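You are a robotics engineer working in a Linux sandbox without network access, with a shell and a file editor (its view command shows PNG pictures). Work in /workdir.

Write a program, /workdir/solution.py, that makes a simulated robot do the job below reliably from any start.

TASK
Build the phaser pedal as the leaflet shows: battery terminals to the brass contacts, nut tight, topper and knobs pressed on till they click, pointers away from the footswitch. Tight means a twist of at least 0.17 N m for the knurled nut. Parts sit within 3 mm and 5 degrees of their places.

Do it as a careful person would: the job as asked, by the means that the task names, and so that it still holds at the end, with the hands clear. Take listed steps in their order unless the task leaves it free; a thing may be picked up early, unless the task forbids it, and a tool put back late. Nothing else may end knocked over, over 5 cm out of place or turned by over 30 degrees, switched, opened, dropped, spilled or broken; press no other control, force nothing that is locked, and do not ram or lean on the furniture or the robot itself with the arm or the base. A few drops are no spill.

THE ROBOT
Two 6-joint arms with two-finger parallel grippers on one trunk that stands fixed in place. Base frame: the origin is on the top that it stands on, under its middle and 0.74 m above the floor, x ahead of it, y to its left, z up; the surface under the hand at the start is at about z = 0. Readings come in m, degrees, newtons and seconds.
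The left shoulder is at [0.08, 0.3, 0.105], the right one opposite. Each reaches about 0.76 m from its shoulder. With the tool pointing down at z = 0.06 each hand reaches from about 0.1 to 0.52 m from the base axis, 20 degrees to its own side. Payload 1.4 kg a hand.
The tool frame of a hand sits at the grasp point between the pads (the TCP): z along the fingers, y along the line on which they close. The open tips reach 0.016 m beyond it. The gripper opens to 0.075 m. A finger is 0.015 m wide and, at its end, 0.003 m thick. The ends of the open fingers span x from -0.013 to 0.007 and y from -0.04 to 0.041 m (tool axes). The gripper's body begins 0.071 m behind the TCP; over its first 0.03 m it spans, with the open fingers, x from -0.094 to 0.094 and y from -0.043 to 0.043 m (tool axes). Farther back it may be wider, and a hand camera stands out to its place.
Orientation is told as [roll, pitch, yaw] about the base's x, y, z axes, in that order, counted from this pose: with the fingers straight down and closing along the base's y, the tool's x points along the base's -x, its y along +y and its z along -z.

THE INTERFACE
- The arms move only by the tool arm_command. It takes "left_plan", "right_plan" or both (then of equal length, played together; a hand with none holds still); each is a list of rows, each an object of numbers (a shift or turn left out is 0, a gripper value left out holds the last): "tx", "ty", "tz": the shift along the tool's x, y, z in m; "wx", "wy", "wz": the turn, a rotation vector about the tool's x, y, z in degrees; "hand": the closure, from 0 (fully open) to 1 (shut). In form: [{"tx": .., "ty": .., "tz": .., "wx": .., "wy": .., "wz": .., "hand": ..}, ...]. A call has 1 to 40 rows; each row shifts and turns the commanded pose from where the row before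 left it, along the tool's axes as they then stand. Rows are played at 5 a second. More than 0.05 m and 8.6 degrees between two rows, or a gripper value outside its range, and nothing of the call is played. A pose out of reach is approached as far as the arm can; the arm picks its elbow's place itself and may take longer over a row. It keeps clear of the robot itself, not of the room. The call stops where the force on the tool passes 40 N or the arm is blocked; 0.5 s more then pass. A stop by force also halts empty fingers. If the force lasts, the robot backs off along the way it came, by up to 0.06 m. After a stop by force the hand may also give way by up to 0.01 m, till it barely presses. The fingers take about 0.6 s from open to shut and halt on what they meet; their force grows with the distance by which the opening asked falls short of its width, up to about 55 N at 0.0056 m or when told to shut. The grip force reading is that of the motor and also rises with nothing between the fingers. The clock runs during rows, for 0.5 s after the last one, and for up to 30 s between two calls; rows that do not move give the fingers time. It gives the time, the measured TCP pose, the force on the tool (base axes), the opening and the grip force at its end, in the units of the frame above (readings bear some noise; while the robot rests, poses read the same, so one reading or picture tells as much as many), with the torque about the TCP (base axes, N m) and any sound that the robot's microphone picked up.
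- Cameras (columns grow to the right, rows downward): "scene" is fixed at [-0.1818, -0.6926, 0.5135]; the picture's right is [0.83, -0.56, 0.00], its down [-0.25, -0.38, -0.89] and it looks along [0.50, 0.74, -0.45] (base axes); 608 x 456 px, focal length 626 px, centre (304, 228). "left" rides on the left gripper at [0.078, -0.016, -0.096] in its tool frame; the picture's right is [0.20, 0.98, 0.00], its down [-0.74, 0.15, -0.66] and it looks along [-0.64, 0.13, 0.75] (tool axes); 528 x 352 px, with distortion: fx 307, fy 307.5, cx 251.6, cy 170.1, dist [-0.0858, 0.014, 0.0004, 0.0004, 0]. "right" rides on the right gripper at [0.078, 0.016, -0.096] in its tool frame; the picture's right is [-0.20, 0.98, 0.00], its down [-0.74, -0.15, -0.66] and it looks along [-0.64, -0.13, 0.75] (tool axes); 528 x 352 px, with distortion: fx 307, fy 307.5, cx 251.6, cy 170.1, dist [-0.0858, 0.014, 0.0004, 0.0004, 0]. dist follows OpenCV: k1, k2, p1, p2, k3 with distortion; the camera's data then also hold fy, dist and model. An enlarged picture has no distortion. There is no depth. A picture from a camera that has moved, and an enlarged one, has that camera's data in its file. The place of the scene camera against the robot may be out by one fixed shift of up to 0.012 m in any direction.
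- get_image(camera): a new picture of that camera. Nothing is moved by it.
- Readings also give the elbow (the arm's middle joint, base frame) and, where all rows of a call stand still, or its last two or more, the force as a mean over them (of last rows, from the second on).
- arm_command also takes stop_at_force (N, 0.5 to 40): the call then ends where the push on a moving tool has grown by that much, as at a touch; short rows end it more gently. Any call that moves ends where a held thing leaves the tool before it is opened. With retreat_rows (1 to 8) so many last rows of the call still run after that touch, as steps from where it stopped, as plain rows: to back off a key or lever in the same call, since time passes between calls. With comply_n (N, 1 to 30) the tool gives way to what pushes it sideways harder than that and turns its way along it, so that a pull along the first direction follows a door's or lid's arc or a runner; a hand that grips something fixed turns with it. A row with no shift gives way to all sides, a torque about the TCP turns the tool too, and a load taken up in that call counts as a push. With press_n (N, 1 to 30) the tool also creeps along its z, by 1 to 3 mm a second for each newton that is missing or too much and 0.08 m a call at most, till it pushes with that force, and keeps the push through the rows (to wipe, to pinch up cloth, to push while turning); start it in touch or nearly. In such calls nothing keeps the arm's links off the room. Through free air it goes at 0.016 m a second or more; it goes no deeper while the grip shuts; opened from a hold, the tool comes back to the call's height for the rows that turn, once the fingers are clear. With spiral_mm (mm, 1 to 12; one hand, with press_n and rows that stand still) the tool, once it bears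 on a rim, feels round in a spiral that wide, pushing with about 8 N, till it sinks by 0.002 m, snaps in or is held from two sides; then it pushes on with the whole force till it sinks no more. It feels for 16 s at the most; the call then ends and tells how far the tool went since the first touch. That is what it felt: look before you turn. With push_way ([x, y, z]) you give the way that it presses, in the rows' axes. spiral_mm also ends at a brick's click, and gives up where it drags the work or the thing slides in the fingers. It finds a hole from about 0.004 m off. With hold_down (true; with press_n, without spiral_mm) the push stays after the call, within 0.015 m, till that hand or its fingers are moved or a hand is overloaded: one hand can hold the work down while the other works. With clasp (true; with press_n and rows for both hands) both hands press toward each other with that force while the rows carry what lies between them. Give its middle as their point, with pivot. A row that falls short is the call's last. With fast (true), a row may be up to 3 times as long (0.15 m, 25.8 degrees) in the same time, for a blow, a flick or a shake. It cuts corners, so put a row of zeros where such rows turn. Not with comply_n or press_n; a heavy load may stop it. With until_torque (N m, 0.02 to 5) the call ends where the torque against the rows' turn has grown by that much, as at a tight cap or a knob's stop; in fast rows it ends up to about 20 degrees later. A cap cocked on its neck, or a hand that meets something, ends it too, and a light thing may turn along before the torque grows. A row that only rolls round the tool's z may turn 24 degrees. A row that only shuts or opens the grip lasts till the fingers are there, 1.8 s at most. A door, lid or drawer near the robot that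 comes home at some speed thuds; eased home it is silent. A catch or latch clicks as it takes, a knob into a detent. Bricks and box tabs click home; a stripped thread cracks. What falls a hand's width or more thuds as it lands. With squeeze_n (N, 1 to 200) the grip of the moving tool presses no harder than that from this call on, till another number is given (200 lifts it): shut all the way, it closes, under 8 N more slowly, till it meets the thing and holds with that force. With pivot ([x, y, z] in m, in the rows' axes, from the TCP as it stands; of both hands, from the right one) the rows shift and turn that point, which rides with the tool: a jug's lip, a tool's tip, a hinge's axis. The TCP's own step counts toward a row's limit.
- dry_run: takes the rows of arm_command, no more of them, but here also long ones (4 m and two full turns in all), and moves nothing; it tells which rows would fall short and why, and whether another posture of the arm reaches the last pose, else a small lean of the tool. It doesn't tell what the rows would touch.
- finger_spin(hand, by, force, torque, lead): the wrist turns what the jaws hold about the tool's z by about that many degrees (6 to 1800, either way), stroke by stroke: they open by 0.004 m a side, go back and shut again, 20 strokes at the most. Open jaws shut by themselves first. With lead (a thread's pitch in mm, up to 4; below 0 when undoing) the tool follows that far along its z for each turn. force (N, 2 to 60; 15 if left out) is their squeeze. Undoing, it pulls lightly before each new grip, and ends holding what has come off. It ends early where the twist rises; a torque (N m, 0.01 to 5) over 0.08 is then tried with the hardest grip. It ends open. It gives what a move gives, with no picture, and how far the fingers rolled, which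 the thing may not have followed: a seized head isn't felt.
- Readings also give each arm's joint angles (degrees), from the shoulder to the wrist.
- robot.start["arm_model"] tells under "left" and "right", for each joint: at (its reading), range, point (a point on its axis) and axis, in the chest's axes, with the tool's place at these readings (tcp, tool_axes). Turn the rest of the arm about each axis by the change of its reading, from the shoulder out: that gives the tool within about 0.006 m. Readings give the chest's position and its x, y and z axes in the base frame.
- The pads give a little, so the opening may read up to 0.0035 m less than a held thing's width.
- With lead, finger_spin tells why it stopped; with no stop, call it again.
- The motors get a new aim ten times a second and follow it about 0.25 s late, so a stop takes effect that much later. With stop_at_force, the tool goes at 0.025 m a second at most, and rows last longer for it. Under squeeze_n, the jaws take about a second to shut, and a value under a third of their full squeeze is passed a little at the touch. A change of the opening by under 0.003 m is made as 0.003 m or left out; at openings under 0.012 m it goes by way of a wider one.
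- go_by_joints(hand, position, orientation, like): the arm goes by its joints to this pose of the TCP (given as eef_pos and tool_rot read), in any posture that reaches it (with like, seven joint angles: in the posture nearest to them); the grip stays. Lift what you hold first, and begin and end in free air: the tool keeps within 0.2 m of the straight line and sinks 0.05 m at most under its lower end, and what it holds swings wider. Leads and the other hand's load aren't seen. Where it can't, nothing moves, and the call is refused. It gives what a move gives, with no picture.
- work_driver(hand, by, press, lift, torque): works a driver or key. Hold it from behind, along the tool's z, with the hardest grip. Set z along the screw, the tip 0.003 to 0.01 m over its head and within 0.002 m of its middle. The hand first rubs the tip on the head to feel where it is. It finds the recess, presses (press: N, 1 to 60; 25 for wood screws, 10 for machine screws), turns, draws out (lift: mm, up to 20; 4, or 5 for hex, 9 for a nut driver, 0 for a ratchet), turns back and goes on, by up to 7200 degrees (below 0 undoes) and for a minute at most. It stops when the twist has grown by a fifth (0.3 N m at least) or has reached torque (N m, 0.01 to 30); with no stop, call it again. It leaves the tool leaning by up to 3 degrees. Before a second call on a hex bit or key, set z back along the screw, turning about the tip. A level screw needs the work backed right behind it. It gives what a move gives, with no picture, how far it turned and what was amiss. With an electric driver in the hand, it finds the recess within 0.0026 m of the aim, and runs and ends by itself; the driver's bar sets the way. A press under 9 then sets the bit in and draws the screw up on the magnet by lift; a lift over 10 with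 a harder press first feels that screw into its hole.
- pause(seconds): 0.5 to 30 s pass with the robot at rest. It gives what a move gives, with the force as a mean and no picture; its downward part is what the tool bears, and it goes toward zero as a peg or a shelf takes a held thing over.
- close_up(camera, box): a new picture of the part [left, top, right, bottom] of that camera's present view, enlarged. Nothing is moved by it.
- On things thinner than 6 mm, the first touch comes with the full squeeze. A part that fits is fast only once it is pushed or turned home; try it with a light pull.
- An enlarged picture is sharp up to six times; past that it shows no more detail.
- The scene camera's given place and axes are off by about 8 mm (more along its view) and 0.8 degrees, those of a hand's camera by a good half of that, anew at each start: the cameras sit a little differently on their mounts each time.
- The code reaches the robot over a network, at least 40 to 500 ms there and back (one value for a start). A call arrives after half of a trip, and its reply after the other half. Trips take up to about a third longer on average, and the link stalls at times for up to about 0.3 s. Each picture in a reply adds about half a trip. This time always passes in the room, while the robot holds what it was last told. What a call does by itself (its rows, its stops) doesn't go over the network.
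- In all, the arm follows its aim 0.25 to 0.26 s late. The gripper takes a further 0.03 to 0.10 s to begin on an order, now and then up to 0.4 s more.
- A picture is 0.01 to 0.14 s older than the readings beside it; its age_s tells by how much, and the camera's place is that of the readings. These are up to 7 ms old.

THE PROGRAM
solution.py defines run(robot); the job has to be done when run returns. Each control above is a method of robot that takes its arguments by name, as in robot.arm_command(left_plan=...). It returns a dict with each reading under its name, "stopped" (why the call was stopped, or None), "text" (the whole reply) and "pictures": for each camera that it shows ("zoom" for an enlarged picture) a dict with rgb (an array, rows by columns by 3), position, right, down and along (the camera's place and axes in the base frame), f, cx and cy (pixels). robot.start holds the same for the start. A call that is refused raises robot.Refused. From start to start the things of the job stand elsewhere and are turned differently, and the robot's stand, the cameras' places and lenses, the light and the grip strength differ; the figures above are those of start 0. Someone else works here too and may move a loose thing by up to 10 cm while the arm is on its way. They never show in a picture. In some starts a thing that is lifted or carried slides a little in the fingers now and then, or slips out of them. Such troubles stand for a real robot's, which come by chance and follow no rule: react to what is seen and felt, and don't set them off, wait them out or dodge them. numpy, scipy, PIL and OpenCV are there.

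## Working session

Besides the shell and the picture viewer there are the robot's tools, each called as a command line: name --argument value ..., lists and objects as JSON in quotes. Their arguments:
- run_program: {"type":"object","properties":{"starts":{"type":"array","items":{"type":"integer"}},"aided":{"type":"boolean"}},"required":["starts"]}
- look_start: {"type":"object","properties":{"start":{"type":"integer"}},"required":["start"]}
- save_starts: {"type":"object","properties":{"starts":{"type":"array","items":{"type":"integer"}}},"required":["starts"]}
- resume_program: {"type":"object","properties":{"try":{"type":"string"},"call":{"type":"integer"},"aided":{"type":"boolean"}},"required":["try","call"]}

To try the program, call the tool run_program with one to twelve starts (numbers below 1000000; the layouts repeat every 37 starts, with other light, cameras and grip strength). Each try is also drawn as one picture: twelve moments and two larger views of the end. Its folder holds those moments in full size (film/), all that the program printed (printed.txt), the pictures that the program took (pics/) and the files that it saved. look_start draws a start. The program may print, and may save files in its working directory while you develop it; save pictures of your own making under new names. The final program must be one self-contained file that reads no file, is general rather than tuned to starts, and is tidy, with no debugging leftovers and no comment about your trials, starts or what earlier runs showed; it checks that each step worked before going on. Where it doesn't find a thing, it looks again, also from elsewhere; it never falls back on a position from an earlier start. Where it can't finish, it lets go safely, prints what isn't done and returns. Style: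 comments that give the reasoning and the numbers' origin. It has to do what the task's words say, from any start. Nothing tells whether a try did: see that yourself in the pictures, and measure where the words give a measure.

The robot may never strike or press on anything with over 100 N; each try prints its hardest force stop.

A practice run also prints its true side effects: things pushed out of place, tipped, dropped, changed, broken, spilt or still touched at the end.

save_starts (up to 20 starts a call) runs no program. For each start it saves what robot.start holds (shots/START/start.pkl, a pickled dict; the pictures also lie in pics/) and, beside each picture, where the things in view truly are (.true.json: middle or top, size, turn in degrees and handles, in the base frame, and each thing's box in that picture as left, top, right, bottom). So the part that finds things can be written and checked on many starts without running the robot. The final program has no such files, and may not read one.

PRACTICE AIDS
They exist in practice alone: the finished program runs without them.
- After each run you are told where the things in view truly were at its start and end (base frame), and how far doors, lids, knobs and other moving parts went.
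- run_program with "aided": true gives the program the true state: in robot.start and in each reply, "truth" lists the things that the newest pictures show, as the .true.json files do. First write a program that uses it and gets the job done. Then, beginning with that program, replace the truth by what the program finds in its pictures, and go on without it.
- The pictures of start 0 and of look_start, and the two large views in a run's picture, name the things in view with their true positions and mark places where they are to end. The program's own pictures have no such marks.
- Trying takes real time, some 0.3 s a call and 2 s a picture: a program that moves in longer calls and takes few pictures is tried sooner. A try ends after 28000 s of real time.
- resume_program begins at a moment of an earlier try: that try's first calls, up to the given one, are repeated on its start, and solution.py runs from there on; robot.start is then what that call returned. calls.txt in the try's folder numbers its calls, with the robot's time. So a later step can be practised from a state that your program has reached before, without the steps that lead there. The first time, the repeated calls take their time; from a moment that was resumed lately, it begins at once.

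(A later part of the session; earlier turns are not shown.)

View /workdir/tmp/a.png

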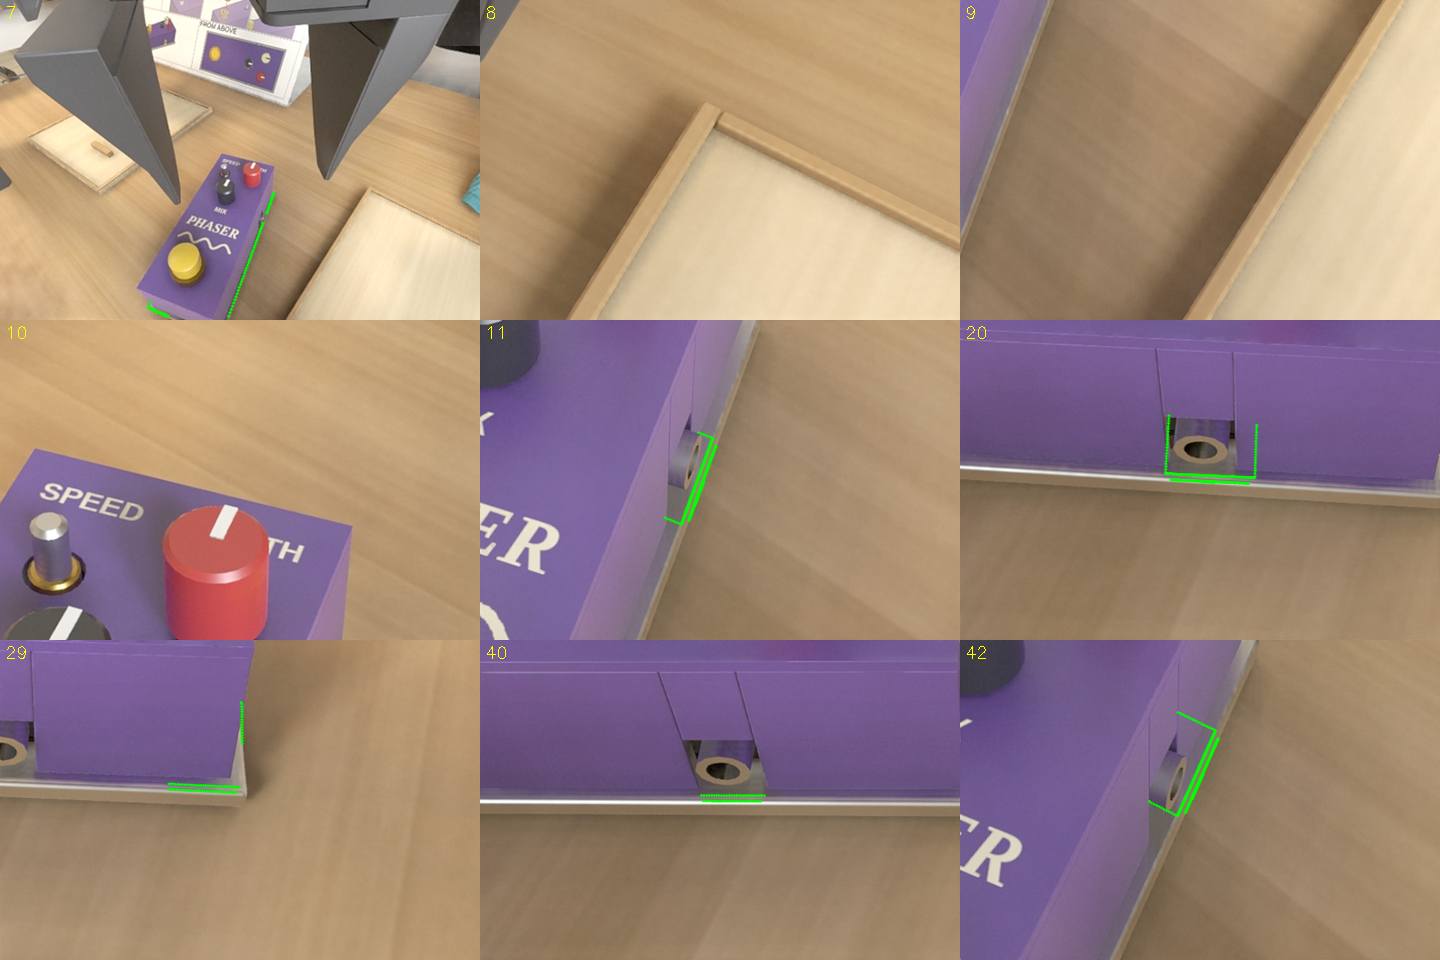

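```bash
cd /workdir && ls && wc -l src/*.py && ls runs | tail -3
```

```text
ba0.py
build.py
fitgeo.py
lib0.py
models_p.py
mont.py
pics
runs
shots
solution.py
src
start0
tmp
   195 src/a_geom.py
   125 src/b_edges.py
   101 src/c_belief.py
   203 src/d_parts.py
   282 src/e_arm.py
   455 src/f_eyes.py
   670 src/g_job.py
    16 src/h_run.py
   105 src/z_dev.py
  2152 total
047_start57
048_start65
049_start65
```

```bash
cd /workdir && cat src/f_eyes.py
```

```text
from d_parts import *
from e_arm import *


# ---------------------------------------------------------------------------------------------
# Seeing: a shape is slid over a picture till it locks on, then fitted in all six freedoms.
# ---------------------------------------------------------------------------------------------

def pixel_rates(picture, camera, at, points):
    """How these points of a thing move in the picture (N x 2 x 6) with each step of its pose."""
    arms = points @ at[:3, :3].T
    local = apply(inv(camera), arms + at[:3, 3])
    slope = np.stack([camera[:3, k] - local[:, k, None] / local[:, 2:] * camera[:3, 2] for k in (0, 1)], 1)
    slope *= picture.f / local[:, 2, None, None]
    return np.concatenate([slope, np.radians(np.cross(arms[:, None], slope))], 2)


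class Sighting:
    """One thing in one picture, expected at a pose with a doubt (6 x 6) as the camera sees it."""

    def __init__(self, picture, shape, expected, doubt, screens):
        self.picture, self.shape, self.screens = picture, shape, screens
        self.camera = picture.camera.pose()
        self.expected, self.doubt, self.at = expected, doubt + 1e-6 * np.eye(6), expected
        self.rough, self.match, self.length, self.whole = -1.0, 0.0, 0.0, 1.0

    def outline(self, spacing=4.0):
        return Outline(self.picture, self.camera, self.shape, self.at, self.screens, spacing)

    def surprise(self):
        step = gap(self.at, self.expected)
        return step @ np.linalg.solve(self.doubt, step)

    def merit(self):
        return self.match - self.surprise() / 400

    def lock(self, most=40):
        """Tries all likely shifts in the picture, for a few likely changes of size and turn."""
        outline = self.outline(5.0)
        if len(outline.points) < 8:
            return self
        some = slice(None, None, 1 + len(outline.points) // 160)
        pixels, weights, normals = outline.pixels[some], outline.weights[some], outline.normals[some]
        rates = pixel_rates(self.picture, self.camera, self.at, outline.points[some])
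        shift = rates.mean(0)
        shift_doubt = shift @ self.doubt @ shift.T
        to_step = self.doubt @ shift.T @ np.linalg.inv(shift_doubt)

        # The ways in which the outline may still change once its shift is given, largest first.
        values, vectors = np.linalg.eigh(self.doubt - to_step @ shift @ self.doubt)
        root = vectors * np.sqrt(np.maximum(values, 0))
        across = np.einsum("nk,nkj->nj", normals, rates) @ root
        _, sizes, ways = np.linalg.svd(across / np.sqrt(len(across)), full_matrices=False)
        # The edge maps forgive 2 pixels, so changes are tried 3 pixels apart.
        grids = [np.arange(-n, n + 1) * 3 / max(size, 1e-6) for size in sizes[:3] for n in [min(int(0.9 * size), 5)]]
        changes = np.stack(np.meshgrid(*grids), -1).reshape(-1, 3)
        changes = changes[np.argsort((changes ** 2).sum(1))[:most]]

        here = shift @ gap(self.at, self.expected)
        reach = np.clip(np.ceil(3.5 * np.sqrt(np.diag(shift_doubt)) / 2), 2, MARGIN).astype(int)
        shifts = 2.0 * np.stack(np.meshgrid(*[np.arange(-n, n + 1) for n in reach]), -1)
        unlikely = np.einsum("...i,ij,...j", shifts + here, np.linalg.inv(shift_doubt), shifts + here)
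        maps = self.picture.edge_maps()
        turns = np.round(np.arctan2(normals[:, 1], normals[:, 0]) / np.pi * 8).astype(int) % 8
        self.length = outline.length(self.picture)
        best, share = -np.inf, min(1.0, 2 * self.length / outline.whole) ** 0.5
        for change in changes:
            step = root @ ways[:3].T @ change
            corners = np.clip(np.round((pixels + rates @ step - 0.5) / 2), 0, self.picture.size // 2 - 1)
            score = np.zeros(unlikely.shape, np.float32)
            for (u, v), turn, weight in zip(corners.astype(int) + MARGIN - reach, turns, weights / weights.sum()):
                score += np.float32(weight) * maps[turn, v:v + len(score), u:u + score.shape[1]]
            # A tenth more of the outline on edges outweighs a pose that is three deviations off.
            score = score * share - (unlikely + change @ change) / 90
            spot = np.unravel_index(score.argmax(), score.shape)
            if score[spot] > best:
                best, best_step = score[spot], step + to_step @ shifts[spot]
        self.rough, self.at = float(best), nudge(self.at, best_step)
        return self

    def fit(self, spreads=(2.5, 1.5, 1.0)):
        """Draws the outline onto the nearest edges, heeding nearer ones (pixels) each round."""
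        picture, firmness = self.picture, np.linalg.inv(self.doubt)
        for spread in spreads:
            outline = self.outline()
            if len(outline.points) < 8:
                self.match = self.length = 0.0
                return self
            scale = outline.depth / picture.f       # millimetres a pixel
            spread = np.maximum(spread, 0.15 / scale)
            outline.find_edges(picture, int(np.ceil(2.5 * spread.max())))
            # An edge is good to a third of a pixel and a tenth of a millimetre, and errs alike along 5 mm.
            worth = np.minimum(4 * scale / 5, 1) / (0.35 ** 2 + (0.1 / scale) ** 2)
            for _ in range(4):
                miss, weight = outline.match(picture.project(self.camera, apply(self.at, outline.points))[0], spread)
                rates = np.einsum("nk,nkj->nj", outline.normals,
                                  pixel_rates(picture, self.camera, self.at, outline.points))
                self.sureness = rates.T @ (rates * (weight * worth)[:, None])
                pull = rates.T @ (weight * worth * miss) + firmness @ gap(self.expected, self.at)
                self.at = nudge(self.at, np.linalg.solve(self.sureness + firmness, pull))
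        self.match = weight.sum() / outline.weights.sum()       # the share of the outline that lies on edges
        self.length, self.whole = outline.length(picture), outline.whole
        return self


class Thing(Frame):
    """A part of the kit. It rides on nothing, on a hand or on the pedal's base."""

    def __init__(self, belief, name, kind, arm=None, on=None, seat=None):
        super().__init__(belief, None, np.eye(4), np.ones(6))
        self.name, self.kind, self.arm = name, kind, arm
        self.on, self.seat = on, seat       # the part that takes it, and its pose there
        self.found = self.fast = self.done = False      # fast: clicked on or on its thread, not to be lifted again
        self.fallen = False                 # whether it may lie any way up
        self.home = self.last = None        # where it was first seen, and where it was when it was lost
        self.awkward = []                   # the poses from which it could not be fitted, though it stood upright

    def goal(self):
        return self.on.pose() @ self.seat

    def corners(self):
        return apply(self.pose(), self.kind.shape.corners())

    def miss(self):
        """The step from its seat to where it is, in the axes of the part that takes it."""
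        return gap(inv(self.on.pose()) @ self.pose(), self.seat)

    def lose(self, fallen=False):
        self.hand_to(None, np.ones(6))
        self.found, self.fallen, self.last = False, self.fallen or fallen, self.pose()

    def play(self):
        """How far it may have moved unseen: shoved over the table, slid along the fingers, or settled in its seat."""
        if self.parent is None:
            return np.array([5, 5, 0, 0, 0, 4])
        return np.array([1.2, 0.4, 4, 1.5, 4, 1.5] if isinstance(self.parent, Arm) else [1.5, 1.5, 2.5, 4, 4, 4])

    def stand(self, at, spread, turn_spread):
        """Starts afresh, upright at about this place and heading: on its tray, or perhaps on the table."""
        height, height_spread = self.kind.stands
        self.put(None, pose((*at[:2, 3], height), yaw_of(at)), [spread, spread, height_spread, 0.15, 0.15, turn_spread])


CUBE = np.array(list(product(np.linspace(-1, 1, 5), repeat=3)))


def likeness(logs, colour):
    """From 0 to 1, how like a colour these are. The spreads cover colour casts, and shadows in brightness."""
    values = np.stack([logs[..., 0] - logs[..., 1], logs[..., 2] - logs[..., 1], logs[..., 1]], -1)
    off = (values[..., None, :] - np.reshape(colour, (-1, 3))) / (0.13, 0.17, 0.45)
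    return np.exp(-0.5 * (off ** 2).sum(-1).min(-1)).astype(np.float32)


class Eyes:
    """Finds things in the hand cameras' pictures and keeps the belief up to date with them."""

    GOOD_MATCH = 0.58       # a right fit has 0.7 to 0.85 of its outline on edges, a wrong one 0.2 to 0.5

    def __init__(self, belief, arms, things):
        self.belief, self.arms, self.things = belief, arms, things

    def others(self, thing):
        return [other for other in self.things if other.found and other is not thing]

    def far_end(self):
        """How far ahead the table is free. The leaflet stands about 180 mm beyond the base and 100 beyond the parts."""
        return max([thing.home[0, 3] + (55 if thing.on else 160) for thing in self.things if thing.home is not None],
                   default=480)

    def screens(self, thing):
        """All that may hide a thing. The fingers are taken a little larger, as their shape is known less well."""
        return [(gripper_shape(arm.span()), arm.pose(), 0.8) for arm in self.arms] + \
               [(other.kind.shape, other.pose(), 0.15) for other in self.others(thing)]

    def learn(self, frame, camera, sighting, trust=1.0):
        """Hands a fit to the belief. A distance that is told from a size is no better than that size: 0.1 mm."""
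        ray = sighting.at[:3, 3] - sighting.camera[:3, 3]
        flaws = np.diag([0.03, 0.03, 0.03, 0.1, 0.1, 0.1]) ** 2
        flaws[:3, :3] += np.outer(ray, ray) * (0.001 + 0.1 / np.ptp(sighting.shape.corners(), axis=0).max()) ** 2
        firmness = np.linalg.inv(sighting.doubt)
        soften = trust * np.linalg.inv(np.eye(6) + sighting.sureness @ flaws)
        pull = (sighting.sureness + firmness) @ gap(sighting.at, sighting.expected)
        sureness = soften @ sighting.sureness
        seen = inv(sighting.camera) @ nudge(sighting.expected, np.linalg.solve(sureness + firmness, soften @ pull))
        self.belief.learn(frame.rates_from(camera), sureness, lambda: gap(camera.pose() @ seen, frame.pose()))

    def see_fingers(self, arm, picture):
        """The empty fingers show how the camera sits on its hand."""
        sighting = Sighting(picture, gripper_shape(arm.opening), arm.pose(), arm.doubt_from(arm.camera), [])
        if sighting.lock().fit().match > self.GOOD_MATCH:
            self.learn(arm, arm.camera, sighting, trust=0.1)
        trace(f"   fingers {arm.side} {sighting.match:.2f} s{sighting.surprise():.0f} {gap(arm.camera.local, arm.told_mount)}")  #DEV

    def sight(self, picture, thing, moved=(0,) * 6):
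        """Fits a thing where it is believed to be, give or take what it may have moved on its parent.
        None where too little of that place is in view."""
        rates = thing.rates()[:, thing.slot] * moved
        doubt = thing.doubt_from(picture.camera) + rates @ rates.T
        sighting = Sighting(picture, thing.kind.shape, thing.pose(), doubt, self.screens(thing))
        outline = sighting.outline()
        # A small piece will do to follow a thing, but could lock on to something else from farther off.
        vague = np.sqrt(np.trace(doubt[:3, :3])) > 5
        if outline.length(picture) < max(30, (0.4 if vague else 0.08) * outline.whole):
            return None
        if vague:
            sighting.lock()
        return sighting.lock().fit()

    def see(self, picture, thing):
        """Whether the picture shows a thing about where it is believed to be; None where it cannot tell."""
        sighting = self.sight(picture, thing)
        if sighting is None:
            return None
        # Some edges still match when a thing has been shoved or has slid, so a middling fit has to stand a contest.
        # Not so with a part in the other hand, of which the fingers may leave only a strip in view.
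        if sighting.merit() < 0.72 and (thing.parent not in self.arms or thing.parent is picture.camera.parent):
            rival = self.sight(picture, thing, thing.play())
            if rival: trace(f"     rival {thing.name} {sighting.match:.2f} s{sighting.surprise():.0f} -> {rival.match:.2f} s{rival.surprise():.0f} len {rival.length:.0f} d{gap(rival.at, rival.expected)}{' SWITCH' if rival.merit() > max(sighting.merit() + 0.09, self.GOOD_MATCH + 0.04) else ''}")  #DEV
            if rival and rival.merit() > max(sighting.merit() + 0.09, self.GOOD_MATCH + 0.04):
                thing.loosen(thing.play())
                sighting = rival
        if thing.kind.pointer and thing.parent not in self.arms and tilt_of(thing.pose()) < 20:
            sighting = self.follow_pointer(picture, thing, sighting)
        good = bool(sighting.match > self.GOOD_MATCH and sighting.surprise() < 60)
        trace(f"   see {thing.name} {picture.camera.parent.side[0]}{picture.number} {sighting.rough:.2f}/{sighting.match:.2f} s{sighting.surprise():.0f} len {sighting.length:.0f} d{gap(sighting.at, sighting.expected)}{'' if good else ' FAILED'}", picture, sighting)  #DEV
        if good:
            self.learn(thing, picture.camera, sighting)
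            if thing.parent is None and thing.last is None:
                thing.home = thing.pose()       # at first sight, the arm's own errors were not yet known
        return good

    def follow_pointer(self, picture, knob, sighting):
        """A knob that has been nudged round looks the same but for its pointer. Returns the better of two fits."""
        turn, before, play = self.pointer_turn(knob.kind, sighting), knob.local, (0, 0, 0, 0, 0, 8)
        if turn is None or abs(yaw_of(turn)) < 3:
            return sighting
        knob.local = before @ turn
        rival = self.sight(picture, knob, play)
        if rival: trace(f"     pointer {knob.name} {yaw_of(turn):.1f} {sighting.match:.2f} -> {rival.match:.2f} d{gap(rival.at, rival.expected)}{' TURNED' if rival.match > sighting.match + 0.03 else ''}")  #DEV
        # The pointer makes up a tenth of the outline; a finger's shadow may pass for it, but has not its edges.
        if rival and rival.match > sighting.match + 0.03:
            knob.loosen(play)
            return rival
        knob.local = before
        return sighting

    def look(self, arm, *things, round_about=None):
        """Takes a picture, enlarged on some points or else on the first thing, and follows the things in it."""
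        if round_about is None:
            round_about = things[0].corners()
        margin = 6 + 2 * np.sqrt(np.trace(things[0].doubt_from(arm.camera)[:3, :3]))
        picture = arm.picture(arm.box_round(round_about, margin))
        return [self.see(picture, thing) for thing in things]

    def colour_map(self, picture, thing):
        """For every other pixel: where a thing would be that shows there, how like its colour the pixel is,
        and how many such pixels make a millimetre. What is out of reach or behind a hand does not count."""
        kind, camera = thing.kind, picture.camera.pose()
        pixels = np.stack(np.meshgrid(*[np.arange(0, n, 2) for n in picture.size]), -1)
        rays = np.dstack([(pixels - picture.centre) / picture.f, np.ones(pixels.shape[:2])]) @ camera[:3, :3].T
        depth = (kind.stands[0] + kind.mark[2] - camera[2, 3]) / np.minimum(rays[..., 2], -1e-3)
        places = camera[:3, 3] + rays * depth[..., None]
        free = (places[..., 0] > 80) & (places[..., 0] < 480) & (np.abs(places[..., 1]) < 430)
        for shape, at, _ in self.screens(thing)[:len(self.arms)]:
            free[free] = ~shape.hides(apply(inv(at), camera[:3, 3]), apply(inv(at), places[free]), 1.0)
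        scale = picture.f / np.median(depth[free]) / 2 if free.any() else 1.0
        return places, likeness(picture.log[::2, ::2], kind.colour) * free, scale

    def spots(self, thing, places, like, wide):
        """The places, likeliest first, of patches of a thing's colour that are about so many pixels wide."""
        score = cv2.GaussianBlur(like, (0, 0), wide / 4) - 0.7 * cv2.GaussianBlur(like, (0, 0), wide)
        # Round things are quick to try, and a cream knob on its pale tray stands out little.
        for _ in range(6 if thing.kind.period else 25):
            spot = np.unravel_index(score.argmax(), score.shape)
            if score[spot] < 0.07:
                return
            cv2.circle(score, spot[::-1], int(wide), 0, -1)
            if all(norm(other.pose()[:2, 3] - places[spot][:2]) > 12 for other in self.others(thing)):
                yield places[spot]

    @staticmethod
    def colours(sighting, at, points):
        """The picture's logarithms at these points of a thing that lies at this pose."""
        return sample(sighting.picture.log, sighting.picture.project(sighting.camera, apply(at, points))[0])

    def pointer_turn(self, kind, sighting):
        """By how much a knob's pointer is turned from its fitted pose; None where no such pointer shows."""
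        points = np.stack([ring(0, 0, 17, radius, 120) for radius in (2.5, 3.5, 4.5, 5.5)])
        light = self.colours(sighting, sighting.at, points)[..., 1].mean(0)
        contrast = kind.pointer * (light - np.median(light))
        if contrast.max() < 0.2 or contrast.max() < -1.5 * contrast.min():
            return None
        weights = np.maximum(contrast - contrast.max() / 2, 0)
        return pose(yaw=np.degrees(np.angle(weights @ np.exp(2j * np.pi * np.arange(120) / 120))))

    def dark_turn(self, kind, sighting):
        """The half turn of a box-like part that puts its dark places where the picture has them; None where the
        faces in view leave that open. Each is set against a place 10 mm along its face, in the same light."""
        corners, eye = kind.shape.corners(), sighting.camera[:3, 3]
        middle, size = corners.mean(0), np.ptp(corners, axis=0)
        points = np.vstack([kind.dark, kind.dark - 10 * np.sign(kind.dark) * (size == size.max())])
        turns = [pose(middle) @ np.diag([x, y, x * y, 1]) @ pose(-middle) for x in (1, -1) for y in (1, -1)]
        scores = []
        for turn in turns:
            at = sighting.at @ turn
            places = apply(at, points)
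            shown = sighting.picture.inside(sighting.picture.project(sighting.camera, places)[0])
            # A face that is seen at a glancing angle tells nothing.
            shown &= ~kind.shape.hides(apply(inv(at), eye), apply(inv(at), places + 3 * unit(eye - places)), 0.5)
            for shape, other, _ in sighting.screens:
                shown &= ~shape.hides(apply(inv(other), eye), apply(inv(other), places), 2.0)
            dark, plain = np.median(self.colours(sighting, at, points[:, None] + CUBE * 1.5)[..., 0], 1).reshape(2, -1)
            trace(f"       d {dark - plain} {shown.astype(int)}", level=4)  #DEV
            scores.append(np.where(dark < plain - 0.3, 1, -1)[shown.reshape(2, -1).all(0)].sum())
        trace(f"       dark {np.array(scores)}", level=3)  #DEV
        return turns[np.argmax(scores)] if max(scores) > max(sorted(scores)[-2], -1) else None

    def identify(self, kind, sighting, share):
        """Whether a fitted thing has its colour over some share, and its marks; these turn the fit the right way."""
        patch = self.colours(sighting, sighting.at, kind.mark + CUBE * kind.patch / 3)
        like = likeness(patch, kind.colour)
        trace(f"       colour {np.quantile(like, [0.75, 0.85, 0.95])} {np.median(patch[np.argsort(-like)[:20]] @ np.array([[1, 0, 0], [-1, -1, 1], [0, 1, 0]]), 0)}", level=3)  #DEV
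        turn = np.eye(4)
        if kind.dark:
            turn = self.dark_turn(kind, sighting)
        elif kind.pointer and sighting.at[:3, 2] @ unit(sighting.camera[:3, 3] - sighting.at[:3, 3]) > 0.3:
            turn = self.pointer_turn(kind, sighting)
        if turn is None or np.quantile(like, 1 - share) < 0.25:
            return False
        if not np.allclose(turn, np.eye(4)):
            sighting.at = sighting.expected = sighting.at @ turn
            sighting.fit()
        return True

    def guesses(self, picture, thing):
        """Fits of a thing, standing upright and turned any way, at the spots of its colour; the best first."""
        kind, screens, fits = thing.kind, self.screens(thing), []
        places, like, scale = self.colour_map(picture, thing)
        for place in self.spots(thing, places, like, kind.patch * scale):
            tries = []
            for turn in np.arange(0, kind.period, 12) if kind.period else [0]:
                at = pose(place, turn) @ pose(-np.array(kind.mark))
                thing.stand(at, kind.patch / 3, 4)
                doubt = thing.doubt_from(picture.camera)
                tries.append(Sighting(picture, kind.shape, thing.pose(), doubt, screens).lock(most=9))
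            # A part that is nearly alike when turned gives several peaks; each of them gets a fit.
            rough = np.array([sighting.rough for sighting in tries])
            fits += [tries[k] for k in np.nonzero(rough >= np.maximum(np.roll(rough, 1), np.roll(rough, -1)))[0]]
        good = []
        for sighting in sorted(fits, key=lambda s: -s.rough)[:7 if kind.period else 12]:
            sighting.lock().fit()
            known = self.identify(kind, sighting, 0.15)
            trace(f"     try {thing.name} {sighting.rough:.2f}/{sighting.match:.2f} {sighting.length / sighting.whole:.2f} {known} {sighting.at[:3, 3]} {yaw_of(sighting.at):.0f}", level=2)  #DEV
            if (known and sighting.match > self.GOOD_MATCH and sighting.length > 0.7 * sighting.whole
                    and tilt_of(sighting.at) < 20):
                good.append(sighting)
        return sorted(good, key=lambda s: -s.match - s.rough)

    def search(self, arm, picture, thing):
        """Looks for a thing anywhere in a picture. What seems to be it is made sure of in an enlargement."""
        thing.found, tried = False, []
        if thing.fallen:
            return self.search_fallen(arm, picture, thing)
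        for guess in self.guesses(picture, thing):
            if len(tried) > 1 or any(norm(guess.at[:2, 3] - place) < 15 for place in tried):
                continue
            tried.append(guess.at[:2, 3])
            near = arm.picture(arm.box_round(apply(guess.at, thing.kind.shape.corners()), 12))
            for best in self.guesses(near, thing)[:1]:
                if best.match > self.GOOD_MATCH + 0.05 and best.rough > 0.25:
                    best.at = best.at @ pose(yaw=wrap(yaw_of(best.at), thing.kind.period or 360) - yaw_of(best.at))
                    thing.stand(best.at, 50, 10)
                    best.expected, best.doubt = thing.pose(), thing.doubt_from(arm.camera)
                    self.learn(thing, arm.camera, best.fit((1.5, 1.0)))
                    trace(f"   found {thing.name} {arm.side[0]}{near.number} {best.rough:.2f}/{best.match:.2f} at {thing.pose()[:3, 3]} {yaw_of(thing.pose()):.1f}", near, best)  #DEV
                    thing.found = True
                    thing.home = thing.pose() if thing.home is None else thing.home
                    return True
        return False

    def floors(self, eye, ray):
        """The heights of what a thing seen along this ray may lie on: table, tray or base plate, or the shell's top."""
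        heights = [5.0]
        for other in self.things:
            if other.found and other.kind is SHELL:
                top = other.pose()[2, 3] + SHELL_HEIGHT
                x, y, _ = apply(inv(other.pose()), eye + ray * (top + 8 - eye[2]) / ray[2])
                heights += [top] * bool(abs(x) < 80 and abs(y) < 37)
        return heights

    def fallen_guesses(self, picture, thing, place):
        """Fits of a thing that lies any way up on the line of sight to a place; the best first."""
        kind, screens, eye = thing.kind, self.screens(thing), picture.camera.pose()[:3, 3]
        points, ray = np.vstack(kind.shape.solids), place - eye
        tries = []
        for floor, tilt, spin, turn in product(self.floors(eye, ray), kind.tilts, range(0, 360, 45), range(0, 360, 15)):
            # It may lean any way on something, but it lies on one of its four sides. Many ways look alike.
            if ((spin % 90 and tilt > 30) or (spin and (tilt % 180 == 0 or kind.period < 360))
                    or (turn and tilt % 180 == 0 and not kind.period)):
                continue
            at = pose(yaw=turn, pitch=tilt) @ pose(yaw=spin) @ pose(-np.array(kind.mark))
            at[:3, 3] += eye + ray * (floor - apply(at, points)[:, 2].min() - eye[2]) / ray[2]
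            doubt = np.diag(np.square([kind.patch / 3, kind.patch / 3, 3 + kind.patch / 8, 8, 8, 6]))
            tries.append(Sighting(picture, kind.shape, at, doubt, screens).lock(most=3))
        good = []
        # Seen edge-on, a part has a short outline, which matches by chance more easily.
        for sighting in sorted(tries, key=lambda s: -s.rough * s.length ** 0.5)[:25]:
            sighting.expected = sighting.at
            sighting.lock().fit((4.0, 2.5, 1.5, 1.0))
            # A fit that has wandered off the line of sight has caught on something else, such as a tray's rim.
            astray = norm(np.cross(apply(sighting.at, kind.shape.corners()).mean(0) - eye, unit(ray))) > kind.patch
            known = not astray and tilt_of(sighting.at) < max(kind.tilts) + 25 and self.identify(kind, sighting, 0.06)
            trace(f"     fallen {thing.name} {sighting.rough:.2f}/{sighting.match:.2f} {sighting.length:.0f} {sighting.length / sighting.whole:.2f} {known} {sighting.at[:3, 3]} t{tilt_of(sighting.at):.0f} y{yaw_of(sighting.at):.0f}", level=2)  #DEV
            if known and sighting.match > self.GOOD_MATCH + 0.08 and sighting.length > 0.5 * sighting.whole:
                good.append(sighting)
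        # The two ends of a round part on its side look nearly alike; the way it was last left tips the scale.
        lay = np.zeros(2) if thing.last is None else thing.last[:2, 2]
        return sorted(good, key=lambda s: (0.5 - s.match - 0.04 * lay @ s.at[:2, 2]) * s.length)

    def blobs(self, picture, thing, reach):
        """The middles of the patches of a thing's colour, whatever their shape.
        The nearest to where it fell and the plainest take turns."""
        places, like, scale = self.colour_map(picture, thing)
        blobs, wide = [], min(thing.kind.patch, 20) * scale
        like[places[..., 0] > self.far_end()] = 0
        if not thing.kind.period:
            # Table and trays have nearly the cream knob's colour, but no edges that run every way (0.01 to 0.04 here).
            busy = cv2.cornerMinEigenVal(picture.log[::2, ::2, 1].copy(), int(1.3 * wide) | 1)
            like *= busy / (busy + 0.005)
        for place in self.spots(thing, places, like, wide):
            for _ in range(4):
                weights = like ** 2 * (np.linalg.norm(places - place, axis=2) < 1.2 * reach)
                place = np.tensordot(weights, places, 2) / (weights.sum() + 1e-9)
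            if all(norm(place - other) > reach / 2 for other in blobs):
                blobs.append(place)
        if thing.last is None:
            return blobs
        # What falls on a tray bounces a few centimetres, and someone may move it by ten.
        ways = [norm(place[:2] - thing.last[:2, 3]) for place in blobs]
        near = [k for k in np.argsort(ways) if ways[k] < 250]
        return [blobs[k] for k in dict.fromkeys(np.ravel([near, sorted(near)], "F"))]

    def search_fallen(self, arm, picture, thing):
        """Looks closely at the likeliest patches for a thing that may lie any way up."""
        reach = np.ptp(thing.kind.shape.corners(), axis=0).max() / 2
        for place in self.blobs(picture, thing, reach)[:3 if thing.kind.period else 6]:
            near = arm.picture(arm.box_round(place[None], reach + 18))
            for best in self.fallen_guesses(near, thing, place)[:1]:
                thing.put(None, best.at, [50, 50, 10, 10, 10, 10])
                best.expected, best.doubt = thing.pose(), thing.doubt_from(arm.camera)
                self.learn(thing, arm.camera, best.fit((1.5, 1.0)))
                trace(f"   found fallen {thing.name} {arm.side[0]}{near.number} {best.rough:.2f}/{best.match:.2f} at {thing.pose()[:3, 3]} t{tilt_of(thing.pose()):.0f} y{yaw_of(thing.pose()):.1f}", near, best)  #DEV
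                thing.found = True
                return True
        return False
```

```bash
cd /workdir && sed -n 1,340p src/g_job.py
```

```text
from f_eyes import *


# ---------------------------------------------------------------------------------------------
# The job.
# ---------------------------------------------------------------------------------------------

CROSSING = 88.0     # the finished pedal is 73 mm tall, and after a long move a hand may hang 10 mm low
TRAY = 6.0          # the height of the trays' floors
ASIDE = 330.0       # how far from the table's middle a hand waits while the other searches: just beyond its shoulder
HANDS_APART = 220.0     # the grippers' bodies stand out by 94 mm each, and neither is quite where it is read
UP = np.array([0.0, 0.0, 1.0])
CAMERA_BOX = rect(60, 100, -35, 35, -90)    # the front of a hand's camera, in the tool's axes
BRACKET = bracket_shape()
LEANS = range(-35, 36, 5)                   # leaning any more, the gripper's body comes too near the table


class Missing(Exception):
    """A thing was not found from any viewpoint, so that another try is of no use."""


@dataclass
class Grip:
    arm: Arm
    tool: np.ndarray        # the tool's pose in the part's axes
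    width: float            # of the part between the pads
    spare: float            # by how much the fingers are wider as they come down round it

    def opening(self):
        return min(self.width + self.spare, WIDEST)


class Job:
    def __init__(self, robot):
        belief = Belief()
        left, right = self.arms = [Arm(robot, belief, side) for side in ("left", "right")]
        base = self.base = Thing(belief, "base", BASE)
        board = self.board = Thing(belief, "circuit board", BOARD, left, base, pose((BOARD_X, 0, STANDOFF_TOP)))
        self.shell = Thing(belief, "shell", SHELL, right, base, pose((0, 0, PLATE)))
        self.nut = Thing(belief, "nut", NUT, right, base, pose((FOOTSWITCH_X, 0, PLATE + SHELL_HEIGHT)))
        knobs = [Thing(belief, name, kind, right, board, pose((x - BOARD_X, y, KNOB_FOOT - STANDOFF_TOP)))
                 for name, kind, (x, y) in zip(("black knob", "red knob", "cream knob"),
                                               (BLACK_KNOB, RED_KNOB, CREAM_KNOB), POTS)]
        # In the leaflet's order. Each part is fitted by the arm on whose side its tray stands.
        self.parts = [Thing(belief, "first jack", JACK, left, base, pose((*JACK_SEATS[0], PLATE))),
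                      Thing(belief, "second jack", JACK, left, base, pose((*JACK_SEATS[1], PLATE), 180)),
                      Thing(belief, "battery", BATTERY, left, base, pose((*BATTERY_SEAT, PLATE))),
                      board, self.shell, self.nut,
                      Thing(belief, "topper", TOPPER, right, base, pose((FOOTSWITCH_X, 0, TOPPER_FOOT))), *knobs]
        self.eyes = Eyes(belief, self.arms, [base] + self.parts)
        self.turned = 0.0       # how far the nut has been turned down
        self.posts = {}         # for each arm, the place that it was to watch and the pose from which it did
        self.failed = []        # tool poses of picks that went wrong, as on a tray's rim, which has no model

    def other(self, arm):
        return self.arms[arm is self.arms[0]]

    # -- Getting about ------------------------------------------------------------------------

    @staticmethod
    def aloft(arm, tool):
        """The pose over this one at which hand and load clear everything.
        Where the reach needs it, the hand leans outward, straightens up or turns a little."""
        low = [[0, 0, TIP]] if arm.load is None else apply(arm.load.local, arm.load.kind.shape.corners())
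        outward = tool[:3, 3] - arm.points[0]
        axis = np.cross(outward, UP) / norm(outward[:2])
        straighten = gap(hand_pose(tool[:3, 3], yaw_of(tool)), tool)
        for turn, share, lean in product((0, 5, -5), (0, 0.3, 0.6, 1), range(0, 45, 3)):
            high = nudge(nudge(tool, share * straighten), np.r_[0, 0, 0, lean * axis + turn * UP])
            high = lifted(high, max(0, CROSSING - apply(high, low)[:, 2].min()))
            if arm.reaches(high, lifted(high, 10)):
                return high
        raise Trouble(f"the {arm.side} hand cannot reach over {tool[:2, 3].round()}")

    def gets_to(self, arm, *tools):
        """Whether the arm can pass through these poses, if need be by way of the open space over its tray.
        Close to the shoulder, it would swing the camera into itself by rolling its wrist."""
        return (all(arm.sign * tool[1, 3] > HANDS_APART - ASIDE for tool in tools)
                and (arm.clears(*tools) or arm.clears(self.viewpoints(arm)[2], *tools)))

    def travel(self, arm, tool, opening=None):
        """Goes straight up, then across to the pose over this one."""
        path, over_here = [self.aloft(arm, tool)], self.aloft(arm, arm.pose())
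        rise = [over_here] * int(arm.pose()[2, 3] < over_here[2, 3] - 8)
        if not arm.clears(*rise, *path) and self.gets_to(arm, *path):
            path.insert(0, self.viewpoints(arm)[2])
        if rise and opening is not None:
            arm.go(rise.pop())      # the fingers move only once they are clear
        arm.go(*rise, *path, opening=opening)

    def leaving_order(self):
        """The hand that has come farther across is in the other's way, so it leaves first."""
        return sorted(self.arms, key=lambda arm: arm.sign * arm.pose()[1, 3])

    def withdraw(self):
        for arm in self.leaving_order():
            self.travel(arm, hand_pose((230, arm.sign * ASIDE, 150)))

    @staticmethod
    def post_for(arm, target):
        """A pose aside, from which the camera sees a place just past the tips of the open fingers.
        From 430 mm it sees a quarter of a millimetre, and leaves the working hand 50 mm or more of room."""
        eye = arm.told_mount[:3, 3]
        ray = unit((TIP + 8) * UP - eye)
        for distance, pitch, swing, roll in product((430, 380, 340), (-28, -20), (12, 0, 24, -12),
                                                    (0, 20, -20, 35, -35)):
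            tool = hand_pose((0, 0, 0), arm.swing_to(target) + swing * arm.sign, pitch)
            tool = tool @ nudge(np.eye(4), np.r_[0, 0, 0, roll * ray])
            tool[:3, 3] = target - apply(tool, eye + distance * ray)
            # It keeps away from its own shoulder and from the mast between the shoulders.
            if (norm(tool[:2, 3] - arm.points[0, :2]) > 110 and norm(tool[:2, 3]) > 140
                    and arm.reaches(tool, lifted(tool, 10))):
                trace(f'  standby {distance} {pitch} {swing} {roll} {tool[:3, 3]}')   #DEV
                return tool
        return hand_pose((170, arm.sign * ASIDE, 150))      # out of the way, at least

    def stand_by(self, arm):
        """The idle hand watches the pedal from another side. It keeps its post, where its errors are known by now."""
        target = self.base.pose()[:3, 3] + 40 * UP
        if arm not in self.posts or norm(target - self.posts[arm][0]) > 15:
            self.posts[arm] = target, self.post_for(arm, target)
        post = self.posts[arm][1]
        if norm(gap(post, arm.pose())) > 30 or arm.opening < WIDEST - 5:
            if not self.gets_to(arm, post):
                self.withdraw()     # the working hand has come too far across
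            self.travel(arm, post, WIDEST)

    # -- Finding things -----------------------------------------------------------------------

    @staticmethod
    def viewpoints(arm):
        """Over the arm's own tray first, then over the middle of the table, then round about."""
        s = arm.sign
        return [hand_pose(place, yaw, -3) for place, yaw in (
            ((180, s * 215, 155), 0), ((200, s * 60 - 30, 145), -s * 50), ((240, s * 200, 145), s * 5),
            ((190, s * 290, 150), -s * 25), ((190, s * 130, 145), s * 25), ((200, s * 10, 135), -s * 10),
            ((290, s * 120, 140), -s * 35), ((170, s * 340, 150), s * 10), ((300, s * 300, 140), -s * 15),
            ((300, s * 200, 145), -s * 100))]

    def look_round(self, arm, wanted):
        """Takes a wide picture, checks the loose things in it and searches it for the wanted ones."""
        picture = arm.picture()
        if arm.load is None:
            self.eyes.see_fingers(arm, picture)
        for thing in self.eyes.things:
            if thing.found and thing.parent is None and self.eyes.see(picture, thing) is False:
                if thing is not self.base and self.eyes.look(arm, thing)[0] is False:
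                    thing.lose()
        missing = [thing for thing in wanted if not (thing.found or self.search(arm, picture, thing))]
        # A small pale part may be lost in the wide view; it is sought again in an enlargement round its neighbours.
        small = [thing for thing in missing if thing.kind.patch < 20 and thing.arm is arm]
        places = np.array([thing.pose()[:3, 3] for thing in self.loose(arm) if thing.found])
        if small and len(places) and picture.inside(picture.project(arm.camera.pose(), places)[0]).all():
            picture = arm.picture(arm.box_round(places, 45))
            for thing in small:
                self.search(arm, picture, thing)

    def search(self, arm, picture, thing):
        """As Eyes.search, but the base is sought as the pedal now looks, with all that has been fitted to it."""
        fitted = [part for part in self.parts if part.parent is thing]
        if not fitted:
            return self.eyes.search(arm, picture, thing)
        shape = Shape().add(BASE.shape, np.eye(4))
        for part in fitted:
            shape.add(part.kind.shape, part.local)
            part.found = False
        thing.kind = replace(BASE, shape=shape)
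        if self.shell in fitted:
            thing.kind = replace(thing.kind, colour=SHELL.colour, patch=SHELL.patch, mark=SHELL.mark + PLATE * UP)
        try:
            return self.eyes.search(arm, picture, thing)
        finally:
            thing.kind = BASE
            for part in fitted:
                part.found = True

    def survey(self):
        """Each hand looks over its tray, then at the base, which ties the two arms' errors together."""
        for arm in self.arms:
            # The leaflet and other things stand close ahead of the hands, so they draw straight back first.
            arm.go(hand_pose((330, arm.sign * 290, 130)), self.viewpoints(arm)[0])
            self.look_round(arm, self.loose(arm))
            arm.go(self.viewpoints(arm)[1])
            self.look_round(arm, [self.base] + self.loose(arm))
            if arm is self.arms[0]:
                arm.go(self.viewpoints(arm)[2])
                self.look_round(arm, [self.base] + self.loose(arm))
        # The jacks are alike. One has to be turned half round, which folds the arm too far close to its shoulder.
        first, second = jacks = self.parts[:2]
        ways = [norm(jack.pose()[:3, 3] - jack.arm.points[0]) for jack in jacks]
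        if first.found and second.found and ways[1] < ways[0]:
            first.seat, second.seat = second.seat, first.seat

    def loose(self, arm):
        """The parts that an arm has still to fetch; the large ones first, as they may hide the small."""
        return sorted((part for part in self.parts if part.arm is arm and part.parent is None),
                      key=lambda part: -part.kind.patch)

    def find(self, thing, arm):
        """Searches for a thing round where it was last, then from one viewpoint after another."""
        for seeker in (arm, self.other(arm)):
            if not thing.fallen and self.search(seeker, seeker.picture(), thing):
                return
        for seeker in (arm, self.other(arm)):
            self.withdraw()
            for count, view in enumerate(self.views_of(seeker, thing) + self.viewpoints(seeker)):
                self.travel(seeker, view, WIDEST if seeker.load is None else None)
                self.look_round(seeker, [thing])
                if thing.found:
                    return
                # A part that a few views do not show standing may have been knocked over.
                thing.fallen = thing.fallen or (count > 2 and thing is not self.base)
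        raise Missing(f"the {thing.name} is nowhere to be seen")

    def views_of(self, arm, thing):
        """Tool poses from which the camera looks down on where a thing was, from three sides."""
        if thing.last is None:
            return []
        place = thing.last[:2, 3]
        views = [hand_pose((*place, 125), arm.swing_to(place) + swing, -8) @ pose((30, 0, 0)) for swing in (0, 70, -70)]
        return [view for view in views if self.gets_to(arm, lifted(view, 10), view)]

    def watch(self, thing):
        """Both cameras look at a part and at the pedal round its seat. Returns the step from the seat to the part."""
        pedal = [part for part in (self.shell, self.board) if part.done] + [self.base]
        points = np.vstack([thing.corners(), apply(thing.goal(), np.vstack([rect(-35, 35, -30, 30, 0),
                                                                            thing.kind.shape.corners()]))])
        # The board hides most of the base from its own hand's camera, which would take one edge for another
        # if the other camera had not narrowed things down first.
        first = self.other(thing.arm) if thing is self.board else thing.arm
        seen = [self.eyes.look(arm, *pedal, thing, round_about=points) for arm in (first, self.other(first))]
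        trace(f"  watch {thing.name}: miss {thing.miss()} doubt {np.sqrt(np.diag(thing.doubt_from(thing.on)))}")   #DEV
        if not any(any(each[:-1]) for each in seen):
            self.base.lose()
            raise Trouble("the pedal is no longer where it was")
        if not any(each[-1] for each in seen):
            if thing.arm.load is not thing:
                thing.lose(fallen=True)
            raise Trouble(f"the {thing.name} is not where it should be")
        return thing.miss()

    # -- Picking up ---------------------------------------------------------------------------

    def lands_on_others(self, thing, shape, at, margin):
        """Whether a shape that comes straight down to this pose meets a corner of any part but this one."""
        return any(shape.shades(at, apply(other.pose(), np.vstack(other.kind.shape.solids)), margin, -1)
                   for other in self.eyes.others(thing))

    def room_for(self, thing, tool, opening, margin):
        """Whether the open hand can come straight down to this pose without meeting another part."""
        hand = gripper_shape(opening)
        levels = np.vstack([np.linspace(solid[:4], solid[4:], 5) for solid in hand.solids])
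        points = apply(tool, np.linspace(levels, np.roll(levels, 1, 1), 4, endpoint=False).reshape(-1, 3))
        # The leaflet leans back by 35 degrees.
        reach = np.vstack([points, apply(tool, CAMERA_BOX)]) @ (1, 0, -0.7)
        others = self.eyes.others(thing)
        return not (reach.max() > self.eyes.far_end()
                    or any(other.kind.shape.shades(other.pose(), points, margin, 1) for other in others)
                    or any(self.lands_on_others(thing, shape, tool, margin) for shape in (hand, BRACKET)))

    def has_failed(self, tool):
        """Whether a pick went wrong along the same line (to 12 mm and 25 degrees) and at a lean within 40 degrees."""
        steps = [pose((0, 0, -TIP)) @ inv(failed) @ tool @ pose((0, 0, TIP)) for failed in self.failed]
        return any(norm(step[:3, 3]) < 12 and abs(step[1, 1]) > 0.9 and tilt_of(step) < 40 for step in steps)

    def can_take(self, thing, grip, at):
        """Whether the hand reaches a part at this pose, with a margin to its neighbours like that to the part."""
        tool = at @ grip.tool
        return (not self.has_failed(tool) and grip.arm.reaches(tool, lifted(tool, 35))
                and self.room_for(thing, tool, grip.opening(), grip.spare / 4))

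    def grip_for(self, thing):
        """The plainest grip that can take a part where it is and bring it to its seat; None where there is none."""
        kind, arm = thing.kind, thing.arm
        at, goal = thing.pose(), lifted(thing.goal(), kind.rest)
        # Fingertips that reach below a part need the room that only the rails of its tray give.
        holds = [(hold, width) for hold, width in kind.holds if hold[2] > 0 or not thing.fallen]
        ways = product(range(len(holds)), kind.turns, (0,) if kind is NUT else range(-10, 31, 5), (14, 10, 7, 5))
        ways = sorted(ways, key=lambda way: 10 * way[0] + 0.1 * abs(way[1]) + abs(way[2]) + 150 / way[3])
        for rank, turn, lean, spare in ways:
            hold, width = holds[rank]
            # A leaning finger's corner comes lower than its middle, by up to 7.6 mm times the sine.
            tips = hold + 7.6 * abs(np.sin(np.radians(lean))) * UP + np.clip(lean, 0, 10) * np.array(kind.dodge)
            grip = Grip(arm, hand_pose(tips, turn, -lean) @ pose((0, 0, -TIP)), width, spare)
            take, leave = at @ grip.tool, goal @ grip.tool
            # Between the knobs the fingers need room to open. Where shifting a part has not helped, they may brush.
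            opening, margin = (width + 8, spare / 7 - 0.5) if kind.snaps else (width, 0)
            # The reach above the seat is for the look before the part goes in, and for the arm's sag.
            if (tilt_of(at) < 30 and arm.reaches(leave, lifted(leave, kind.entry + 22))
                    and self.can_take(thing, grip, at)
                    and self.room_for(thing, leave, opening, margin - min(len(thing.awkward), 3))
                    and self.gets_to(arm, lifted(take, 35), take, lifted(take, -3))):
                trace(f"  grip {thing.name} {turn} {lean} {spare} hold {rank}")   #DEV
                return grip
        return None

    def come_down(self, thing, grip):
        """Comes down round a part in stages and looks each time. Returns the step that is left to the grip's pose."""
        arm = grip.arm
        for _ in range(8):
            if self.eyes.look(arm, thing)[0] is False:
                thing.lose()
                raise Trouble(f"the {thing.name} is no longer where it was")
            tool = thing.pose() @ grip.tool
            miss, across = gap(tool, arm.pose())[:3], tool[:3, 1]
            trace(f"  pick {thing.name}: miss {miss} F {arm.push}")   #DEV
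            # The tray may keep the fingertips from going as low as they would.
            if arm.push > arm.TOUCH or (norm(miss[:2]) < 1.5 and (abs(miss[2]) < 1 or (miss[2] > -6 and arm.push > 3))):
                break
            # The fingers pass the part's top only once they are in line, and along its sides even where it leans.
            above = thing.corners()[:, 2].max() - apply(tool, (0, 0, TIP))[2] + 8
            if -miss[2] < above - 8 or (-miss[2] < above + 8 and abs(across @ miss) < max(grip.spare / 2 - 1.5, 1.2)):
                above = 0
            way = UP - across * across[2]
            arm.go(nudge(tool, np.r_[above * way / way[2], 0, 0, 0]), pace=15)
        return miss

    def fetch(self, thing, grip):
        """Goes over a part, makes sure that it and its neighbours are still there, and picks it up."""
        arm = grip.arm
        self.travel(arm, thing.pose() @ grip.tool, grip.opening())
        self.look_round(arm, self.loose(arm))
        if not (thing.found and self.can_take(thing, grip, thing.pose())):
            raise Trouble(f"the {thing.name} or its neighbour is no longer where it was")
        if norm(gap(self.aloft(arm, thing.pose() @ grip.tool), arm.pose())) > 15:
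            self.travel(arm, thing.pose() @ grip.tool)
        self.failed.append(thing.pose() @ grip.tool)        # till it has worked
        miss = self.come_down(thing, grip)
        if miss[2] > -6:
            arm.stay(opening=0, squeeze_n=thing.kind.squeeze)
        trace(f"  gripped {thing.name}: opening {arm.opening:.1f}")   #DEV
        if not -4.5 < arm.opening - grip.width < 3:
            arm.stay(opening=grip.opening())
            arm.go(self.aloft(arm, arm.pose()))
            thing.lose(fallen=True)
            raise Trouble(f"the fingers did not get hold of the {thing.name}")
        self.failed.pop()
        # The jaws shove it to their middle and turn it square to them.
        thing.hand_to(arm, [0.4, 0.4 + abs(arm.pose()[:3, 1] @ miss), 0.3, 1.0, 1.0, 1.5])
        arm.load, arm.load_width = thing, grip.width
```

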